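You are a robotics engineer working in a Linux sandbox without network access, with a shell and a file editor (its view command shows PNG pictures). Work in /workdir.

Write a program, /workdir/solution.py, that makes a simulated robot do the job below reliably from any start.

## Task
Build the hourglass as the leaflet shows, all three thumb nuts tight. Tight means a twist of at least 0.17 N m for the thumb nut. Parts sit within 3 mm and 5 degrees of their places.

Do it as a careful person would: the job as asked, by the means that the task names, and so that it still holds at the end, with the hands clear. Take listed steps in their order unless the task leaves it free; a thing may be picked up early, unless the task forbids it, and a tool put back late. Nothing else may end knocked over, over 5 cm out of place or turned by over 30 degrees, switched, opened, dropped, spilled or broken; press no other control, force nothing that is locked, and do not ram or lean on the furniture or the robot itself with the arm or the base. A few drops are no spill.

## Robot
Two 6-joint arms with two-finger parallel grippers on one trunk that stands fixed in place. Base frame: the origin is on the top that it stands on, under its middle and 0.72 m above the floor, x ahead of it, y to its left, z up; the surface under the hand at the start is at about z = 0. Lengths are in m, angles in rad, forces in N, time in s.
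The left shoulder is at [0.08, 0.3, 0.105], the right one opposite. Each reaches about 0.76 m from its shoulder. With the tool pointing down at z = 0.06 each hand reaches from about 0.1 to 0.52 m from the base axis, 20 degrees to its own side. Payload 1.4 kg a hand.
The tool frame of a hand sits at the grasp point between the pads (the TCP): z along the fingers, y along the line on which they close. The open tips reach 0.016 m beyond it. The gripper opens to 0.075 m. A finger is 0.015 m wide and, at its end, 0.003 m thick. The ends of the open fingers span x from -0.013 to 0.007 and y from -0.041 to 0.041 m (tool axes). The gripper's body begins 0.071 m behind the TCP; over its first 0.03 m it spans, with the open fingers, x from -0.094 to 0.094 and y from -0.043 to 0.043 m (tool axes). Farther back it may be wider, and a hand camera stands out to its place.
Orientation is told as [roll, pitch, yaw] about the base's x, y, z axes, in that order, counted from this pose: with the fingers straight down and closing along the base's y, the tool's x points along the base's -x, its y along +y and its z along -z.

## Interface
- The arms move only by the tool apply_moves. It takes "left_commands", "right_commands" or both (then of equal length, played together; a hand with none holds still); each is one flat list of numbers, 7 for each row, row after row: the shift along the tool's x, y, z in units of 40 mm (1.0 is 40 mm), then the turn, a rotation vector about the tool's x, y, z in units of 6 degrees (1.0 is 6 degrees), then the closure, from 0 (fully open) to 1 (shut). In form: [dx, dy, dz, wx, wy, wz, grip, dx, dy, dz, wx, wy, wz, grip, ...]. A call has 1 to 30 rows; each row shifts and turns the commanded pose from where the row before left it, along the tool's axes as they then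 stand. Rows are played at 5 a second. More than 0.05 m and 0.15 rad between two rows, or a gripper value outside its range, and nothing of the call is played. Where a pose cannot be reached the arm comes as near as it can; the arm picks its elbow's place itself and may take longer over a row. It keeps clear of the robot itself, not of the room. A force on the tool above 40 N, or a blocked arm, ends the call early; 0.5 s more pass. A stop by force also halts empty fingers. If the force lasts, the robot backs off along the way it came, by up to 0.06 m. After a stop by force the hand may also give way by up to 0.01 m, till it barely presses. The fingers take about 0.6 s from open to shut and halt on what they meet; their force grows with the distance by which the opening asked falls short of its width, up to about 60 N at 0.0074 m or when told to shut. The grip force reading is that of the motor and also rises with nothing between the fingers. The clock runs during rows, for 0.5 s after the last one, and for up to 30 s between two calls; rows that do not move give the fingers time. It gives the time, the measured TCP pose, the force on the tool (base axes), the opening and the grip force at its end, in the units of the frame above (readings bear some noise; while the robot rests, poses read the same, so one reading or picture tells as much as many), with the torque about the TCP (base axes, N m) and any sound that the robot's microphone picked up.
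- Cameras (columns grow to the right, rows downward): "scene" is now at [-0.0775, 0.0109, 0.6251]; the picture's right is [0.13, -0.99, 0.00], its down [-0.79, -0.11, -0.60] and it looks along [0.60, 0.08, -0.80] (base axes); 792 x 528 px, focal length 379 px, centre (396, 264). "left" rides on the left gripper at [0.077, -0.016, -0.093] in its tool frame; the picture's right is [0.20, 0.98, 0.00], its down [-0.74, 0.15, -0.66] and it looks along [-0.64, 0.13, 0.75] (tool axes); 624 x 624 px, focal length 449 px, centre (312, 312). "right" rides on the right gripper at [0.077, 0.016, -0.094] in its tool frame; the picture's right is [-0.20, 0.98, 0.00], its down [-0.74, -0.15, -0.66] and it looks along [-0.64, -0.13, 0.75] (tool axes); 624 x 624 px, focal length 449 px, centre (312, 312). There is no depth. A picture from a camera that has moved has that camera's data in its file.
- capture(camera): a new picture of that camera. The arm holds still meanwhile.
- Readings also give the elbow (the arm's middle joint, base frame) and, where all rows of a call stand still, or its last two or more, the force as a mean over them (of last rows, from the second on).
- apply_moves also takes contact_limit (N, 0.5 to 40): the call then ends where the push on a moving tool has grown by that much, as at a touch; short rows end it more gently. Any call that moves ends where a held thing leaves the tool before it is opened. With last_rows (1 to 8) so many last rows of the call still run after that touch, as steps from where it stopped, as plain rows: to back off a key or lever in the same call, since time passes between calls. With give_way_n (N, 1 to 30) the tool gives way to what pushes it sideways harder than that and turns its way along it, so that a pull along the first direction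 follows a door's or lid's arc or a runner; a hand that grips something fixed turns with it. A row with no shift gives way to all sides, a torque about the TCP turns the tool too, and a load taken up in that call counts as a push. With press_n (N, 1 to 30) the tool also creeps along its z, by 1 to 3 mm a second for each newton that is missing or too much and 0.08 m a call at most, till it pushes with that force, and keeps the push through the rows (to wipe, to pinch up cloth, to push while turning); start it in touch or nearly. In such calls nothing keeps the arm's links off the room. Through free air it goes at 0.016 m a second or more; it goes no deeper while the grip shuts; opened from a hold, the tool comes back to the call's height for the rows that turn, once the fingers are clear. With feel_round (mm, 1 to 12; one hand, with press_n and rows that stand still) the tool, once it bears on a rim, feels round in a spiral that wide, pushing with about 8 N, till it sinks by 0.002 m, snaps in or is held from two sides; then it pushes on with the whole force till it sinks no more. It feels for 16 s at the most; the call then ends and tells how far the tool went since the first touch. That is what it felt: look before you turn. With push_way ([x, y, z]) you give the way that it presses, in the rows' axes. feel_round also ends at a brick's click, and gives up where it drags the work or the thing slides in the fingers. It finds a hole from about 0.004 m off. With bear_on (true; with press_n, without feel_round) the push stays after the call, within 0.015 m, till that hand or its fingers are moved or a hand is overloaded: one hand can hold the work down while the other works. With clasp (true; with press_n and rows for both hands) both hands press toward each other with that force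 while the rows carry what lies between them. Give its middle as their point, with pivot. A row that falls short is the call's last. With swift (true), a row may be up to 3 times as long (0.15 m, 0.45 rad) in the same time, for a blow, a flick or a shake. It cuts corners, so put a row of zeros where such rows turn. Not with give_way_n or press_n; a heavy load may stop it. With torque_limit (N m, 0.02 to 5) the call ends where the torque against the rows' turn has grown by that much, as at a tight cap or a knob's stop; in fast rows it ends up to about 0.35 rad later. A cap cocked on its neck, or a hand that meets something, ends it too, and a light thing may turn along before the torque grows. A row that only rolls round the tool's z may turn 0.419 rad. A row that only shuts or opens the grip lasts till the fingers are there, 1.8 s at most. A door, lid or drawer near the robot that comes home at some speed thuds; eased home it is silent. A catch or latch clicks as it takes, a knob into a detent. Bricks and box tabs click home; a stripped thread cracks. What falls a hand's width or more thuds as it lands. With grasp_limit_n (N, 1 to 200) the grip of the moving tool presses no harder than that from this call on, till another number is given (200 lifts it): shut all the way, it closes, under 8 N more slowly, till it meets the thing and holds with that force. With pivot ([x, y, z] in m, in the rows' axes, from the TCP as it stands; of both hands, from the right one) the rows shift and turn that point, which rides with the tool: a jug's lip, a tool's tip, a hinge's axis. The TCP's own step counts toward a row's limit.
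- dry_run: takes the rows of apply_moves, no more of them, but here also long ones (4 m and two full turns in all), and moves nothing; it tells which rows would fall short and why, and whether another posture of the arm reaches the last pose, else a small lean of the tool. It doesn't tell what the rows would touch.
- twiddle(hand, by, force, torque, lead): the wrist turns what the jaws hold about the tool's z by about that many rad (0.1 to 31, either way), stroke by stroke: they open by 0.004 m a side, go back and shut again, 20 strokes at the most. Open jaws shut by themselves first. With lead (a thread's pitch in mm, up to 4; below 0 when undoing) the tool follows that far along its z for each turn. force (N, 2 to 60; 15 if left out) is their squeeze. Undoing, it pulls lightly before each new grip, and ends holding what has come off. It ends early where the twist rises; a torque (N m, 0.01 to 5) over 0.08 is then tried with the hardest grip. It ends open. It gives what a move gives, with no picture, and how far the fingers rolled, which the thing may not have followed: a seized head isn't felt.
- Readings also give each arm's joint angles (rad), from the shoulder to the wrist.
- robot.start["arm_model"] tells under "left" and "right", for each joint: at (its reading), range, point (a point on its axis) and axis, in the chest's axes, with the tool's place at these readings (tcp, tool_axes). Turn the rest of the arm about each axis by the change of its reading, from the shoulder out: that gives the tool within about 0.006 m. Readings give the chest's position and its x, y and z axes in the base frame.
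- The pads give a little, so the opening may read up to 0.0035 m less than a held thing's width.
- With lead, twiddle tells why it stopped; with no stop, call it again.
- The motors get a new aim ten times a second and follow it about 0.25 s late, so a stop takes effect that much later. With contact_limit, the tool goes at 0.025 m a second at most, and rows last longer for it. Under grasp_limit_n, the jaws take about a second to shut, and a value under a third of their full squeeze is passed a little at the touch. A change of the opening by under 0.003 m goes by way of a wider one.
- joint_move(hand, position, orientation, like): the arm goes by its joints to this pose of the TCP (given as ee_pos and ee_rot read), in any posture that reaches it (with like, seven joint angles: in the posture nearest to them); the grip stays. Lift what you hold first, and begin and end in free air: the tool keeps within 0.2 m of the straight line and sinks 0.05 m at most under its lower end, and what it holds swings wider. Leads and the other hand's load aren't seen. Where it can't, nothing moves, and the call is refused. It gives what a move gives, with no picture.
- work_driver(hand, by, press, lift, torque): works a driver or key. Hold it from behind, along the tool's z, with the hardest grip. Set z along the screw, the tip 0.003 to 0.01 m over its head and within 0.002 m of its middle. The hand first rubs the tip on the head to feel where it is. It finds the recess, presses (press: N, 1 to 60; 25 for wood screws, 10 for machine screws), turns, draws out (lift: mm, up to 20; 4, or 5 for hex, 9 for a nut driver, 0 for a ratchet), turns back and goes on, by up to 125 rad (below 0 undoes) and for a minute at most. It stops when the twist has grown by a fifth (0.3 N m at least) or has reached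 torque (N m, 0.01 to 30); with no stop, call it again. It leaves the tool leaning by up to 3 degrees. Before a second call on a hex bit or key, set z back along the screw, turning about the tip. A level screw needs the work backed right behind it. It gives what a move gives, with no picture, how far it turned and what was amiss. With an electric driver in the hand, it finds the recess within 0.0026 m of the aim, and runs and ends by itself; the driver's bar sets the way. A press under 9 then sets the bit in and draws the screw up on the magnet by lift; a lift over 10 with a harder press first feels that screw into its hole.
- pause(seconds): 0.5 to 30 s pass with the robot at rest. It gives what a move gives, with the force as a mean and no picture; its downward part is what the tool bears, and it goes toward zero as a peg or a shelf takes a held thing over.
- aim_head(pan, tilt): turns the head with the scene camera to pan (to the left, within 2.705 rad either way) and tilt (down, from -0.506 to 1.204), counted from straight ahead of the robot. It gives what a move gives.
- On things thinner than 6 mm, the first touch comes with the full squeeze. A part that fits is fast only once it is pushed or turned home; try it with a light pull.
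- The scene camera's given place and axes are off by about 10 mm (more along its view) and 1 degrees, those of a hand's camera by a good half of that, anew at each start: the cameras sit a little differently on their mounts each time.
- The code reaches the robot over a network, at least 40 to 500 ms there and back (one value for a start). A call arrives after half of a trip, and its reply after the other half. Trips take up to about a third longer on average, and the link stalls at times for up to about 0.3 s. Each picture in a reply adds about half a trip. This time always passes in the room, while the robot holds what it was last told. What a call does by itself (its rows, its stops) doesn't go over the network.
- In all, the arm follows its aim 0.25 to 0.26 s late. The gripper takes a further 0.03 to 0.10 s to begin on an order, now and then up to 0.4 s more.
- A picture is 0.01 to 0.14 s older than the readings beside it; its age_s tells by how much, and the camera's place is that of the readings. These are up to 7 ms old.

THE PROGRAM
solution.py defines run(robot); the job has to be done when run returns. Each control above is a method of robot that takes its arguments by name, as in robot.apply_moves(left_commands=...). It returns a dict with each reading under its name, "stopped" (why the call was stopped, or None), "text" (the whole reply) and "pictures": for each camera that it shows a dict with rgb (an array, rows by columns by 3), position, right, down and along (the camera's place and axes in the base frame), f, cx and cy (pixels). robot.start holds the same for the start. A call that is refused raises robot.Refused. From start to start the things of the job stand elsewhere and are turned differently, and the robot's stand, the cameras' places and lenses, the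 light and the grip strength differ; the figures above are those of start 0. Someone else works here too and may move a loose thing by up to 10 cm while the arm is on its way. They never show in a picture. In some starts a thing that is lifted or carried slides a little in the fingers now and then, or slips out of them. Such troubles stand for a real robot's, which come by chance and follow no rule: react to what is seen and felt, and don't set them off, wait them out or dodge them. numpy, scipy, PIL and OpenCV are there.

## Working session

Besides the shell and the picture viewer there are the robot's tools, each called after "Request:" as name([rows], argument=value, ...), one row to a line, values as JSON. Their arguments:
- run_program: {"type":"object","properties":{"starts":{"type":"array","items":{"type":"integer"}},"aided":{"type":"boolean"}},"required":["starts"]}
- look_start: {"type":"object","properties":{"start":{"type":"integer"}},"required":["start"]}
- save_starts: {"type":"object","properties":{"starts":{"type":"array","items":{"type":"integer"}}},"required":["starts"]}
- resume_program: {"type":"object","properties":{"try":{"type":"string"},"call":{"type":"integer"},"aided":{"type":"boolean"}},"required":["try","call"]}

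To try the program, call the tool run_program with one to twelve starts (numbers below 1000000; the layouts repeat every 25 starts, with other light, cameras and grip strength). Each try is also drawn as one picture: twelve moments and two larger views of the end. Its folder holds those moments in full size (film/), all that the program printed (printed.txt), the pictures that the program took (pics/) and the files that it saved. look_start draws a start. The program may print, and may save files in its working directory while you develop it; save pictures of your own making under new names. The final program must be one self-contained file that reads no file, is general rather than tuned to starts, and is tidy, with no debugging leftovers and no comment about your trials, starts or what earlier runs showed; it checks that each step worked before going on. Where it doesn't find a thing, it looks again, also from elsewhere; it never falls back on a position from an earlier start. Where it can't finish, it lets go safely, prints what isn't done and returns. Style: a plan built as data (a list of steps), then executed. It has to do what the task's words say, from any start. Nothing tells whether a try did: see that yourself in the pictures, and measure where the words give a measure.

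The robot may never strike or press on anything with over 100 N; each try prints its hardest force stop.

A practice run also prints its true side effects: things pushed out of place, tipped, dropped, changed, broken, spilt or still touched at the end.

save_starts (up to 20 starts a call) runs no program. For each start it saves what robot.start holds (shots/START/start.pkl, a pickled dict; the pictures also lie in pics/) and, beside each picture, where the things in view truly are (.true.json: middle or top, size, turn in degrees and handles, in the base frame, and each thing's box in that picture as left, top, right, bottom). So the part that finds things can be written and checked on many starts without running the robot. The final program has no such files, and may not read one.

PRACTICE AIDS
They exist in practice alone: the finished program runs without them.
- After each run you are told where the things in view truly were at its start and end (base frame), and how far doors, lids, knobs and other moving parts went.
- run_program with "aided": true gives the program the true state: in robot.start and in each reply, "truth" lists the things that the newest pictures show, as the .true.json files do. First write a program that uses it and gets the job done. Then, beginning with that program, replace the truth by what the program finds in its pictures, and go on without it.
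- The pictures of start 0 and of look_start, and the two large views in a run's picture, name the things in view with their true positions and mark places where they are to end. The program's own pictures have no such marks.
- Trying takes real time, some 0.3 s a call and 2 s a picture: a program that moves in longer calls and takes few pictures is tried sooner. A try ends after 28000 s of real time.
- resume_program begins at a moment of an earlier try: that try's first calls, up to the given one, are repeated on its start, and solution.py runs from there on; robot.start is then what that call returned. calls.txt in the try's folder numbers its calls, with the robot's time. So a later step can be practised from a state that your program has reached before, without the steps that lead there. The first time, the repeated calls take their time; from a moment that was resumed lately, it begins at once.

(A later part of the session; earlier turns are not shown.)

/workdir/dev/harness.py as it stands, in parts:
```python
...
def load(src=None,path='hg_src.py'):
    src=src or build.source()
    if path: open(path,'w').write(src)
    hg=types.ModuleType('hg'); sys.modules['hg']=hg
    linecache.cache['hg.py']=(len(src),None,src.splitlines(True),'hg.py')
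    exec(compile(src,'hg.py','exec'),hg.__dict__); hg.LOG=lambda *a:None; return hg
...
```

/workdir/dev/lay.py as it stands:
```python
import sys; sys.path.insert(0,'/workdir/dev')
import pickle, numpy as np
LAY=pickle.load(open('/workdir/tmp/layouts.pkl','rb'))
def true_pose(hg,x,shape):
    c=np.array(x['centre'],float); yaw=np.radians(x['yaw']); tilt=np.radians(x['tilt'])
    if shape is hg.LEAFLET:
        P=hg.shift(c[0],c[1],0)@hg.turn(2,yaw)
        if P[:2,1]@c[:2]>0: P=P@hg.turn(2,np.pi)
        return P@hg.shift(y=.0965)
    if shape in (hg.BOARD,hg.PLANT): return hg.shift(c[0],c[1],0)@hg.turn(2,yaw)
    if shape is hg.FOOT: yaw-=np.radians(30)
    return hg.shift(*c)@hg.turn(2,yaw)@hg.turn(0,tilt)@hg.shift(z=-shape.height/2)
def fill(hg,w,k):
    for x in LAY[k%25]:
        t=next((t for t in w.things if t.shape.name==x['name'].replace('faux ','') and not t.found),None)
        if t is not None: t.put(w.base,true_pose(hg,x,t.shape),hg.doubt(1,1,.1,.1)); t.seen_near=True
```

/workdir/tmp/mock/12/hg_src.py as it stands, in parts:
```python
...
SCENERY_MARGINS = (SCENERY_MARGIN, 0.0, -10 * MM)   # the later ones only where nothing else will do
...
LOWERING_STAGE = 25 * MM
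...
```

Request:
run_program(starts=[103,107,87,88,89,90,92,93,94,95,97,98], aided=true)

```text
start 103: the program ran to its end; ended at 1165 s after 755 calls; force stops 0; side effects: none; picture: runs/030_start103/film.png
truly, at the start (base frame, m): marble foot middle [0.396, 0.142, 0.092], turned -129.0 degrees; glass bulb middle [0.475, 0.387, 0.076], turned 29.0 degrees; cork ring middle [0.391, 0.322, 0.006], turned -102.0 degrees; marble top middle [0.18, -0.062, 0.006], turned -145.0 degrees; brass collar middle [0.279, 0.006, 0.013], turned -124.0 degrees; walnut column middle [0.59, 0.307, 0.067], turned -137.0 degrees; brass collar middle [0.161, 0.104, 0.013], turned -153.0 degrees; walnut column middle [0.546, 0.266, 0.067], turned -137.0 degrees; brass collar middle [0.357, -0.038, 0.013], turned -46.0 degrees; walnut column middle [0.502, 0.225, 0.067], turned -137.0 degrees; thumb nut middle [0.288, 0.215, 0.009], turned 49.0 degrees; thumb nut middle [0.239, 0.039, 0.009], turned 64.0 degrees; thumb nut middle [0.086, 0.031, 0.009], turned -148.0 degrees; parts board middle [0.573, 0.237, 0.012], turned -137.0 degrees; leaflet middle [0.573, -0.068, 0.133], turned -135.0 degrees; faux plant middle [0.704, 0.456, 0.105], turned -135.0 degrees
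truly, at the end (base frame, m): marble foot middle [0.396, 0.142, 0.092], turned -129.0 degrees; glass bulb middle [0.397, 0.142, 0.09], turned 21.0 degrees; cork ring middle [0.397, 0.142, 0.161], turned -160.0 degrees; marble top middle [0.396, 0.142, 0.167], turned -128.0 degrees; brass collar middle [0.348, 0.124, 0.031], turned 165.0 degrees; walnut column middle [0.436, 0.11, 0.102], turned 171.0 degrees; brass collar middle [0.436, 0.11, 0.031], turned -63.0 degrees; walnut column middle [0.349, 0.124, 0.102], turned -108.0 degrees; brass collar middle [0.404, 0.192, 0.031], turned -46.0 degrees; walnut column middle [0.405, 0.192, 0.102], turned 179.0 degrees; thumb nut middle [0.288, 0.215, 0.009], turned 49.0 degrees; thumb nut middle [0.239, 0.039, 0.009], turned 64.0 degrees; thumb nut middle [0.086, 0.031, 0.009], turned -148.0 degrees
The hourglass is built.
step 11 calls 755 t 1165 cpu 55 retries 0

start 107: the program ran to its end; ended at 1518 s after 776 calls; force stops 0; side effects: none; picture: runs/030_start107/film.png
truly, at the start (base frame, m): marble foot middle [0.299, -0.064, 0.092], turned -85.0 degrees; glass bulb middle [0.381, 0.39, 0.027], turned 155.0 degrees; cork ring middle [0.291, 0.056, 0.006], turned 11.0 degrees; cork ring middle [0.144, 0.009, 0.006], turned 118.0 degrees; marble top middle [0.354, -0.367, 0.006], turned 92.0 degrees; brass collar middle [0.324, -0.177, 0.013], turned 154.0 degrees; walnut column middle [0.298, 0.281, 0.067], turned -123.0 degrees; brass collar middle [0.413, -0.097, 0.013], turned 134.0 degrees; walnut column middle [0.266, 0.23, 0.067], turned -123.0 degrees; brass collar middle [0.022, -0.184, 0.013], turned -32.0 degrees; walnut column middle [0.233, 0.18, 0.067], turned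 -123.0 degrees; thumb nut middle [0.151, -0.137, 0.009], turned -146.0 degrees; thumb nut middle [0.198, -0.066, 0.009], turned -92.0 degrees; thumb nut middle [0.125, -0.082, 0.009], turned -157.0 degrees; parts board middle [0.299, 0.209, 0.012], turned -123.0 degrees; faux plant middle [0.275, 0.421, 0.105], turned -90.0 degrees
truly, at the end (base frame, m): 
Stopped: the fingers can't get behind the brass collar. Not done: put a collar on rod 3; put a column on rod 1; put a column on rod 2; put a column on rod 3; pu
step 7 calls 776 t 1518 cpu 194 retries 6

start 87: the program ran to its end; ended at 1493 s after 922 calls; force stops 0; side effects: hg column0 is still touched; picture: runs/030_start87/film.png
truly, at the start (base frame, m): marble foot middle [0.503, 0.159, 0.092], turned 132.0 degrees; glass bulb middle [0.63, 0.162, 0.027], turned 137.0 degrees; cork ring middle [0.394, 0.298, 0.006], turned -72.0 degrees; cork ring middle [0.446, 0.458, 0.006], turned 137.0 degrees; marble top middle [0.332, -0.057, 0.006], turned -52.0 degrees; brass collar middle [0.356, 0.348, 0.013], turned 16.0 degrees; walnut column middle [0.668, 0.388, 0.067], turned -141.0 degrees; brass collar middle [0.287, 0.172, 0.013], turned 120.0 degrees; walnut column middle [0.621, 0.351, 0.067], turned -141.0 degrees; brass collar middle [0.369, 0.224, 0.013], turned -124.0 degrees; walnut column middle [0.574, 0.314, 0.067], turned -141.0 degrees; thumb nut middle [0.33, 0.097, 0.009], turned -45.0 degrees; thumb nut middle [0.189, 0.205, 0.009], turned -9.0 degrees; thumb nut middle [0.249, 0.085, 0.009], turned 112.0 degrees; parts board middle [0.646, 0.32, 0.012], turned -141.0 degrees; leaflet middle [0.622, -0.037, 0.133], turned -135.0 degrees
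truly, at the end (base frame, m): marble foot middle [0.503, 0.159, 0.092], turned 132.0 degrees; glass bulb middle [0.503, 0.158, 0.09], turned -6.0 degrees; cork ring middle [0.503, 0.159, 0.019], turned -24.0 degrees; cork ring middle [0.503, 0.158, 0.161], turned 90.0 degrees; marble top middle [0.332, -0.057, 0.006], turned -52.0 degrees; brass collar middle [0.492, 0.209, 0.031], turned 9.0 degrees; walnut column middle [0.552, 0.143, 0.247], turned -160.0 degrees; brass collar middle [0.465, 0.125, 0.031], turned -147.0 degrees; walnut column middle [0.465, 0.125, 0.102], turned -135.0 degrees; walnut column middle [0.493, 0.209, 0.102], turned 154.0 degrees; thumb nut middle [0.33, 0.097, 0.009], turned -45.0 degrees; thumb nut middle [0.189, 0.205, 0.009], turned -9.0 degrees; thumb nut middle [0.249, 0.085, 0.009], turned 112.0 degrees; leaflet middle [0.622, -0.037, 0.133], turned -135.0 degrees; parts board middle [0.645, 0.32, 0.012], turned -141.0 degrees
rness.py", line 76, in g
    r=f(*a,**k); return r
  File "hg.py", line 3008, in line_up
    self.check_hold(mover, world.assembly())
    ~~~~~~~~~~~~~~~^^^^^^^^^^^^^^^^^^^^^^^^^
  File "hg.py", line 2851, in check_hold
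    self.world.look(eye, others and [*others, part])
    ~~~~~~~~~~~~~~~^^^^^^^^^^^^^^^^^^^^^^^^^^^^^^^^^
  File "hg.py", line 1293, in look
    self.take_in(eye, self.robot.capture(camera=eye)["pictures"][eye], things)
                      ~~~~~~~~~~~~~~~~~~^^^^^^^^^^^^
  File "/workdir/dev/harness.py", line 54, in call
    if time.time()>s.until: raise TimeoutError('real time cap')
                            ^^^^^^^^^^^^^^^^^^^^^^^^^^^^^^^^^^^
TimeoutError: real time cap

step 10 calls 922 t 1492 cpu 90 retries 1

start 88: the program ran to its end; ended at 1316 s after 803 calls; force stops 0; side effects: none; picture: runs/030_start88/film.png
truly, at the start (base frame, m): marble foot middle [0.348, 0.149, 0.092], turned -117.0 degrees; glass bulb middle [0.617, 0.271, 0.084], turned 143.0 degrees; cork ring middle [0.42, 0.313, 0.006], turned 92.0 degrees; cork ring middle [0.365, 0.435, 0.006], turned -32.0 degrees; marble top middle [0.256, -0.062, 0.006], turned -144.0 degrees; brass collar middle [0.403, 0.381, 0.013], turned -165.0 degrees; walnut column middle [0.572, 0.339, 0.067], turned -136.0 degrees; brass collar middle [0.318, 0.347, 0.013], turned -60.0 degrees; walnut column middle [0.529, 0.297, 0.067], turned -136.0 degrees; brass collar middle [0.133, 0.199, 0.013], turned -167.0 degrees; walnut column middle [0.486, 0.256, 0.067], turned -136.0 degrees; thumb nut middle [0.501, 0.113, 0.009], turned 153.0 degrees; thumb nut middle [0.444, 0.059, 0.009], turned -100.0 degrees; thumb nut middle [0.218, 0.192, 0.009], turned -111.0 degrees; leaflet middle [0.556, -0.04, 0.133], turned -135.0 degrees
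truly, at the end (base frame, m): marble foot middle [0.348, 0.149, 0.092], turned -117.0 degrees; glass bulb middle [0.35, 0.147, 0.09], turned 90.0 degrees; cork ring middle [0.349, 0.148, 0.161], turned 86.0 degrees; marble top middle [0.348, 0.148, 0.167], turned -116.0 degrees; brass collar middle [0.394, 0.126, 0.031], turned 130.0 degrees; brass collar middle [0.345, 0.2, 0.031], turned -67.0 degrees; walnut column middle [0.306, 0.121, 0.102], turned -124.0 degrees; brass collar middle [0.306, 0.12, 0.031], turned 108.0 degrees; walnut column middle [0.345, 0.2, 0.102], turned -162.0 degrees; thumb nut middle [0.444, 0.059, 0.009], turned -100.0 degrees; thumb nut middle [0.218, 0.192, 0.009], turned -111.0 degrees
The hourglass is built.
step 11 calls 803 t 1316 cpu 62 retries 0

start 89: the program ran to its end; ended at 1605 s after 897 calls; force stops 0; side effects: none; picture: runs/030_start89/film.png
truly, at the start (base frame, m): marble foot middle [0.308, 0.306, 0.092], turned -92.0 degrees; glass bulb middle [0.477, 0.511, 0.076], turned 115.0 degrees; cork ring middle [0.488, 0.192, 0.006], turned 23.0 degrees; cork ring middle [0.584, 0.133, 0.006], turned -45.0 degrees; marble top middle [0.367, 0.046, 0.006], turned -42.0 degrees; brass collar middle [0.221, -0.049, 0.013], turned 31.0 degrees; walnut column middle [0.697, 0.376, 0.067], turned -137.0 degrees; brass collar middle [0.281, -0.024, 0.013], turned 33.0 degrees; walnut column middle [0.653, 0.335, 0.067], turned -137.0 degrees; brass collar middle [0.119, 0.025, 0.013], turned -88.0 degrees; walnut column middle [0.609, 0.294, 0.067], turned -137.0 degrees; thumb nut middle [0.222, 0.055, 0.009], turned -51.0 degrees; thumb nut middle [0.449, 0.146, 0.009], turned 37.0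 degrees; thumb nut middle [0.275, 0.097, 0.009], turned -72.0 degrees; parts board middle [0.68, 0.306, 0.012], turned -137.0 degrees; leaflet middle [0.632, -0.024, 0.133], turned -135.0 degrees
truly, at the end (base frame, m): marble foot middle [0.308, 0.306, 0.092], turned -92.0 degrees; glass bulb middle [0.308, 0.307, 0.09], turned 124.0 degrees; cork ring middle [0.309, 0.306, 0.161], turned 34.0 degrees; marble top middle [0.308, 0.306, 0.167], turned 29.0 degrees; walnut column middle [0.281, 0.263, 0.102], turned -121.0 degrees; brass collar middle [0.284, 0.351, 0.031], turned -9.0 degrees; walnut column middle [0.284, 0.351, 0.102], turned -163.0 degrees; brass collar middle [0.281, 0.263, 0.031], turned 95.0 degrees; thumb nut middle [0.222, 0.055, 0.009], turned -51.0 degrees; thumb nut middle [0.449, 0.146, 0.009], turned 37.0 degrees; thumb nut middle [0.275, 0.097, 0.009], turned -72.0 degrees
The hourglass is built.
step 11 calls 897 t 1605 cpu 70 retries 2

start 90: the program ran to its end; ended at 1200 s after 846 calls; force stops 0; side effects: none; picture: runs/030_start90/film.png
truly, at the start (base frame, m): marble foot middle [0.466, 0.151, 0.092], turned -56.0 degrees; glass bulb middle [0.567, 0.348, 0.084], turned -31.0 degrees; cork ring middle [0.212, 0.176, 0.006], turned -16.0 degrees; cork ring middle [0.38, 0.245, 0.006], turned -110.0 degrees; marble top middle [0.349, 0.006, 0.006], turned -140.0 degrees; brass collar middle [0.309, 0.125, 0.013], turned 160.0 degrees; walnut column middle [0.55, 0.479, 0.067], turned -116.0 degrees; brass collar middle [0.215, 0.075, 0.013], turned -24.0 degrees; walnut column middle [0.524, 0.425, 0.067], turned -116.0 degrees; brass collar middle [0.353, -0.15, 0.013], turned 116.0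 degrees; walnut column middle [0.497, 0.371, 0.067], turned -116.0 degrees; thumb nut middle [0.271, -0.127, 0.009], turned -172.0 degrees; thumb nut middle [0.248, 0.125, 0.009], turned 38.0 degrees; thumb nut middle [0.32, 0.183, 0.009], turned 52.0 degrees; leaflet middle [0.589, -0.041, 0.133], turned -136.0 degrees; parts board middle [0.559, 0.408, 0.012], turned -116.0 degrees
truly, at the end (base frame, m): marble foot middle [0.466, 0.151, 0.092], turned -57.0 degrees; glass bulb middle [0.468, 0.152, 0.09], turned -75.0 degrees; cork ring middle [0.467, 0.151, 0.019], turned -94.0 degrees; cork ring middle [0.467, 0.151, 0.161], turned -66.0 degrees; marble top middle [0.466, 0.151, 0.167], turned -177.0 degrees; brass collar middle [0.421, 0.174, 0.031], turned 95.0 degrees; walnut column middle [0.47, 0.1, 0.102], turned -138.0 degrees; brass collar middle [0.509, 0.178, 0.031], turned 33.0 degrees; walnut column middle [0.421, 0.174, 0.102], turned 120.0 degrees; brass collar middle [0.47, 0.1, 0.031], turned 138.0 degrees; walnut column middle [0.509, 0.179, 0.102], turned 109.0 degrees; thumb nut middle [0.271, -0.127, 0.009], turned -172.0 degrees; thumb nut middle [0.248, 0.125, 0.009], turned 38.0 degrees; thumb nut middle [0.32, 0.183, 0.009], turned 52.0 degrees
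The hourglass is built.
step 11 calls 846 t 1200 cpu 63 retries 2

start 92: the program ran to its end; ended at 1630 s after 1020 calls; force stops 0; side effects: none; picture: runs/030_start92/film.png
truly, at the start (base frame, m): marble foot middle [0.392, 0.218, 0.092], turned 135.0 degrees; glass bulb middle [0.695, 0.166, 0.027], turned -119.0 degrees; cork ring middle [0.546, 0.461, 0.006], turned -144.0 degrees; cork ring middle [0.39, 0.389, 0.006], turned 89.0 degrees; marble top middle [0.372, 0.0, 0.006], turned -39.0 degrees; brass collar middle [0.248, 0.198, 0.013], turned 146.0 degrees; walnut column middle [0.582, 0.373, 0.067], turned -126.0 degrees; brass collar middle [0.114, -0.032, 0.013], turned -132.0 degrees; walnut column middle [0.546, 0.324, 0.067], turned -126.0 degrees; brass collar middle [0.207, -0.035, 0.013], turned -170.0 degrees; walnut column middle [0.511, 0.276, 0.067], turned -126.0 degrees; thumb nut middle [0.486, 0.081, 0.009], turned 20.0 degrees; thumb nut middle [0.288, -0.065, 0.009], turned 138.0 degrees; thumb nut middle [0.322, 0.13, 0.009], turned -55.0 degrees; leaflet middle [0.601, -0.053, 0.133], turned -132.0 degrees; top frame middle [-0.107, -0.246, 0.023], turned -135.0 degrees
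truly, at the end (base frame, m): marble foot middle [0.395, 0.227, 0.092], turned 144.0 degrees; glass bulb middle [0.395, 0.227, 0.09], turned -15.0 degrees; cork ring middle [0.395, 0.226, 0.161], turned -151.0 degrees; cork ring middle [0.395, 0.226, 0.019], turned -159.0 degrees; marble top middle [0.395, 0.227, 0.167], turned 23.0 degrees; walnut column middle [0.445, 0.221, 0.102], turned -163.0 degrees; brass collar middle [0.365, 0.185, 0.031], turned 32.0 degrees; walnut column middle [0.364, 0.186, 0.102], turned -88.0 degrees; brass collar middle [0.374, 0.273, 0.031], turned -110.0 degrees; walnut column middle [0.374, 0.273, 0.102], turned -124.0 degrees; thumb nut middle [0.486, 0.081, 0.009], turned 20.0 degrees; thumb nut middle [0.288, -0.065, 0.009], turned 138.0 degrees; thumb nut middle [0.322, 0.13, 0.009], turned -55.0 degrees
The hourglass is built.
step 11 calls 1020 t 1630 cpu 100 retries 1

start 93: the program ran to its end; ended at 1485 s after 969 calls; force stops 0; side effects: none; picture: runs/030_start93/film.png
truly, at the start (base frame, m): marble foot middle [0.443, 0.118, 0.092], turned 50.0 degrees; glass bulb middle [0.409, 0.268, 0.076], turned -153.0 degrees; cork ring middle [0.419, 0.374, 0.006], turned -127.0 degrees; cork ring middle [0.575, 0.391, 0.006], turned -27.0 degrees; marble top middle [0.359, -0.025, 0.006], turned -131.0 degrees; brass collar middle [0.363, 0.207, 0.013], turned 5.0 degrees; walnut column middle [0.628, 0.333, 0.067], turned -125.0 degrees; brass collar middle [0.294, 0.114, 0.013], turned 108.0 degrees; walnut column middle [0.594, 0.284, 0.067], turned -125.0 degrees; brass collar middle [0.274, 0.07, 0.013], turned -58.0 degrees; walnut column middle [0.56, 0.235, 0.067], turned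 -125.0 degrees; thumb nut middle [0.309, -0.138, 0.009], turned 105.0 degrees; thumb nut middle [0.326, 0.153, 0.009], turned 55.0 degrees; thumb nut middle [0.198, 0.027, 0.009], turned -103.0 degrees; parts board middle [0.627, 0.261, 0.012], turned -125.0 degrees; leaflet middle [0.586, -0.073, 0.133], turned -135.0 degrees
truly, at the end (base frame, m): marble foot middle [0.443, 0.118, 0.092], turned 50.0 degrees; glass bulb middle [0.444, 0.118, 0.09], turned -156.0 degrees; cork ring middle [0.443, 0.119, 0.019], turned 12.0 degrees; cork ring middle [0.443, 0.118, 0.161], turned -10.0 degrees; marble top middle [0.444, 0.118, 0.167], turned -70.0 degrees; brass collar middle [0.405, 0.151, 0.031], turned -50.0 degrees; walnut column middle [0.434, 0.068, 0.102], turned -135.0 degrees; brass collar middle [0.434, 0.068, 0.031], turned 126.0 degrees; walnut column middle [0.405, 0.151, 0.102], turned 145.0 degrees; brass collar middle [0.492, 0.135, 0.031], turned 89.0 degrees; thumb nut middle [0.309, -0.138, 0.009], turned 105.0 degrees; thumb nut middle [0.326, 0.153, 0.009], turned 55.0 degrees; thumb nut middle [0.198, 0.027, 0.009], turned -103.0 degrees; leaflet middle [0.586, -0.073, 0.133], turned -135.0 degrees; parts board middle [0.628, 0.259, 0.012], turned -126.0 degrees
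ne 76, in g
    r=f(*a,**k); return r
  File "hg.py", line 1933, in glide
    self.follow(postures, pace, free, **options)
    ~~~~~~~~~~~^^^^^^^^^^^^^^^^^^^^^^^^^^^^^^^^^
  File "hg.py", line 1885, in follow
    self.play(aims + aims[-1:], **options)
    ~~~~~~~~~^^^^^^^^^^^^^^^^^^^^^^^^^^^^^
  File "hg.py", line 1820, in play
    self.reading, self.aims = self.robot.apply_moves(**commands, **options), chunk[-1]
                              ~~~~~~~~~~~~~~~~~~~~~~^^^^^^^^^^^^^^^^^^^^^^^
  File "/workdir/dev/harness.py", line 54, in call
    if time.time()>s.until: raise TimeoutError('real time cap')
                            ^^^^^^^^^^^^^^^^^^^^^^^^^^^^^^^^^^^
TimeoutError: real time cap

step 11 calls 969 t 1479 cpu 82 retries 3

start 94: the program ran to its end; ended at 1393 s after 1142 calls; force stops 0; side effects: hg column0 is still touched; picture: runs/030_start94/film.png
truly, at the start (base frame, m): marble foot middle [0.414, 0.147, 0.092], turned 92.0 degrees; glass bulb middle [0.507, 0.471, 0.076], turned 125.0 degrees; cork ring middle [0.242, 0.376, 0.006], turned -57.0 degrees; cork ring middle [0.366, 0.319, 0.006], turned 51.0 degrees; marble top middle [0.214, -0.103, 0.006], turned -135.0 degrees; brass collar middle [0.222, 0.215, 0.013], turned -104.0 degrees; walnut column middle [0.624, 0.405, 0.067], turned -153.0 degrees; brass collar middle [0.28, 0.306, 0.013], turned 122.0 degrees; walnut column middle [0.571, 0.377, 0.067], turned -153.0 degrees; brass collar middle [0.259, 0.084, 0.013], turned -44.0 degrees; walnut column middle [0.518, 0.35, 0.067], turned -153.0 degrees; thumb nut middle [0.259, 0.169, 0.009], turned 26.0 degrees; thumb nut middle [0.187, 0.072, 0.009], turned -157.0 degrees; thumb nut middle [0.175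, 0.142, 0.009], turned 52.0 degrees; leaflet middle [0.554, -0.034, 0.133], turned -134.0 degrees
truly, at the end (base frame, m): marble foot middle [0.414, 0.147, 0.092], turned 92.0 degrees; glass bulb middle [0.414, 0.147, 0.09], turned 107.0 degrees; cork ring middle [0.414, 0.147, 0.161], turned -54.0 degrees; cork ring middle [0.413, 0.147, 0.019], turned 160.0 degrees; marble top middle [0.214, -0.103, 0.006], turned -135.0 degrees; brass collar middle [0.441, 0.104, 0.031], turned -35.0 degrees; walnut column middle [0.443, 0.103, 0.245], turned -167.0 degrees; brass collar middle [0.363, 0.144, 0.031], turned -177.0 degrees; walnut column middle [0.363, 0.145, 0.102], turned 163.0 degrees; brass collar middle [0.438, 0.191, 0.031], turned -6.0 degrees; walnut column middle [0.438, 0.192, 0.102], turned 165.0 degrees; thumb nut middle [0.259, 0.169, 0.009], turned 26.0 degrees; thumb nut middle [0.187, 0.072, 0.009], turned -157.0 degrees; thumb nut middle [0.175, 0.142, 0.009], turned 52.0 degrees; leaflet middle [0.554, -0.034, 0.133], turned -134.0 degrees; parts board middle [0.59, 0.343, 0.012], turned -153.0 degrees
~^^^^^^^^^^^^^^^^^^^^^^^^^^
  File "/workdir/dev/harness.py", line 76, in g
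    r=f(*a,**k); return r
  File "hg.py", line 1979, in settle
    self.play(np.clip(4 * [push] + [wanted + self.lags[0]], LOWEST, HIGHEST))
    ~~~~~~~~~^^^^^^^^^^^^^^^^^^^^^^^^^^^^^^^^^^^^^^^^^^^^^^^^^^^^^^^^^^^^^^^^
  File "hg.py", line 1820, in play
    self.reading, self.aims = self.robot.apply_moves(**commands, **options), chunk[-1]
                              ~~~~~~~~~~~~~~~~~~~~~~^^^^^^^^^^^^^^^^^^^^^^^
  File "/workdir/dev/harness.py", line 54, in call
    if time.time()>s.until: raise TimeoutError('real time cap')
                            ^^^^^^^^^^^^^^^^^^^^^^^^^^^^^^^^^^^
TimeoutError: real time cap

step 10 calls 1142 t 1391 cpu 94 retries 4

start 95: the program ran to its end; ended at 1116 s after 871 calls; force stops 0; side effects: keypad leaflet was pushed out of place; picture: runs/030_start95/film.png
truly, at the start (base frame, m): marble foot middle [0.356, 0.209, 0.092], turned -131.0 degrees; glass bulb middle [0.696, 0.285, 0.076], turned -144.0 degrees; cork ring middle [0.537, 0.17, 0.006], turned -132.0 degrees; cork ring middle [0.311, 0.327, 0.006], turned -109.0 degrees; marble top middle [0.286, -0.039, 0.006], turned -135.0 degrees; brass collar middle [0.21, 0.037, 0.013], turned 55.0 degrees; walnut column middle [0.594, 0.381, 0.067], turned -129.0 degrees; brass collar middle [0.441, 0.088, 0.013], turned -136.0 degrees; walnut column middle [0.556, 0.334, 0.067], turned -129.0 degrees; brass collar middle [0.194, 0.233, 0.013], turned -47.0 degrees; walnut column middle [0.519, 0.287, 0.067], turned -129.0 degrees; thumb nut middle [0.18, -0.122, 0.009], turned -153.0 degrees; thumb nut middle [0.341, 0.064, 0.009], turned 91.0 degrees; thumb nut middle [0.281, 0.139, 0.009], turned -145.0 degrees; parts board middle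 [0.587, 0.309, 0.012], turned -129.0 degrees; leaflet middle [0.561, -0.024, 0.133], turned -135.0 degrees
truly, at the end (base frame, m): marble foot middle [0.356, 0.209, 0.092], turned -131.0 degrees; glass bulb middle [0.355, 0.208, 0.09], turned -132.0 degrees; cork ring middle [0.355, 0.208, 0.161], turned -153.0 degrees; marble top middle [0.355, 0.208, 0.167], turned -131.0 degrees; brass collar middle [0.308, 0.192, 0.031], turned 105.0 degrees; walnut column middle [0.394, 0.175, 0.102], turned 178.0 degrees; brass collar middle [0.366, 0.258, 0.031], turned -131.0 degrees; walnut column middle [0.307, 0.192, 0.102], turned -144.0 degrees; brass collar middle [0.395, 0.175, 0.031], turned -92.0 degrees; walnut column middle [0.365, 0.258, 0.102], turned -172.0 degrees; thumb nut middle [0.18, -0.122, 0.009], turned -153.0 degrees; thumb nut middle [0.341, 0.064, 0.009], turned 91.0 degrees; thumb nut middle [0.281, 0.139, 0.009], turned -145.0 degrees
The hourglass is built.
step 11 calls 871 t 1116 cpu 65 retries 1

start 97: the program ran to its end; ended at 1233 s after 873 calls; force stops 0; side effects: none; picture: runs/030_start97/film.png
truly, at the start (base frame, m): marble foot middle [0.172, -0.48, 0.092], turned 39.0 degrees; glass bulb middle [0.35, -0.199, 0.084], turned -17.0 degrees; cork ring middle [0.434, -0.213, 0.006], turned 171.0 degrees; cork ring middle [0.439, -0.324, 0.006], turned 113.0 degrees; marble top middle [0.43, -0.525, 0.006], turned -90.0 degrees; brass collar middle [0.429, -0.637, 0.013], turned 107.0 degrees; walnut column middle [0.236, -0.068, 0.067], turned -82.0 degrees; brass collar middle [0.359, -0.281, 0.013], turned 117.0 degrees; walnut column middle [0.244, -0.127, 0.067], turned -82.0 degrees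; brass collar middle [0.446, -0.403, 0.013], turned -96.0 degrees; walnut column middle [0.253, -0.186, 0.067], turned -82.0 degrees; thumb nut middle [0.248, -0.331, 0.009], turned -79.0 degrees; thumb nut middle [0.327, -0.572, 0.009], turned 162.0 degrees; thumb nut middle [0.321, -0.493, 0.009], turned 140.0 degrees; faux plant middle [0.325, 0.171, 0.105], turned -90.0 degrees; planter liner middle [0.245, 0.285, 0.033], turned -90.0 degrees
truly, at the end (base frame, m): marble foot middle [0.172, -0.481, 0.092], turned 39.0 degrees; glass bulb middle [0.171, -0.48, 0.09], turned -78.0 degrees; cork ring middle [0.171, -0.48, 0.019], turned 112.0 degrees; marble top middle [0.172, -0.48, 0.167], turned 158.0 degrees; brass collar middle [0.14, -0.441, 0.031], turned 95.0 degrees; walnut column middle [0.153, -0.528, 0.102], turned -126.0 degrees; brass collar middle [0.222, -0.473, 0.031], turned -36.0 degrees; walnut column middle [0.14, -0.441, 0.102], turned 99.0 degrees; brass collar middle [0.153, -0.528, 0.031], turned 115.0 degrees; walnut column middle [0.222, -0.473, 0.102], turned 110.0 degrees; thumb nut middle [0.248, -0.331, 0.009], turned -79.0 degrees; thumb nut middle [0.327, -0.572, 0.009], turned 162.0 degrees; thumb nut middle [0.321, -0.493, 0.009], turned 140.0 degrees
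The hourglass is built.
step 11 calls 873 t 1233 cpu 81 retries 0

start 98: the program ran to its end; ended at 1335 s after 872 calls; force stops 0; side effects: none; picture: runs/030_start98/film.png
truly, at the start (base frame, m): marble foot middle [0.466, 0.167, 0.092], turned 58.0 degrees; glass bulb middle [0.626, 0.161, 0.027], turned -39.0 degrees; cork ring middle [0.399, 0.275, 0.006], turned 63.0 degrees; cork ring middle [0.282, 0.271, 0.006], turned 1.0 degrees; marble top middle [0.352, -0.033, 0.006], turned -134.0 degrees; brass collar middle [0.299, 0.172, 0.013], turned -126.0 degrees; walnut column middle [0.679, 0.371, 0.067], turned -159.0 degrees; brass collar middle [0.334, 0.203, 0.013], turned -40.0 degrees; walnut column middle [0.623, 0.35, 0.067], turned -159.0 degrees; brass collar middle [0.299, 0.079, 0.013], turned 154.0 degrees; walnut column middle [0.567, 0.328, 0.067], turned -159.0 degrees; thumb nut middle [0.176, 0.044, 0.009], turned -67.0 degrees; thumb nut middle [0.166, -0.067, 0.009], turned -60.0 degrees; thumb nut middle [0.56, 0.093, 0.009], turned -125.0 degrees; parts board middle [0.638, 0.312, 0.012], turned -159.0 degrees; leaflet middle [0.605, -0.063, 0.133], turned -136.0 degrees
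truly, at the end (base frame, m): marble foot middle [0.47, 0.165, 0.092], turned 53.0 degrees; glass bulb middle [0.47, 0.164, 0.09], turned 67.0 degrees; cork ring middle [0.469, 0.164, 0.161], turned 86.0 degrees; marble top middle [0.47, 0.164, 0.167], turned -67.0 degrees; walnut column middle [0.464, 0.114, 0.102], turned -115.0 degrees; brass collar middle [0.464, 0.115, 0.031], turned -68.0 degrees; walnut column middle [0.429, 0.195, 0.102], turned 108.0 degrees; brass collar middle [0.429, 0.196, 0.031], turned -169.0 degrees; thumb nut middle [0.176, 0.044, 0.009], turned -67.0 degrees; thumb nut middle [0.166, -0.067, 0.009], turned -60.0 degrees; thumb nut middle [0.529, 0.034, 0.009], turned -92.0 degrees
The hourglass is built.
step 11 calls 872 t 1335 cpu 100 retries 2
```

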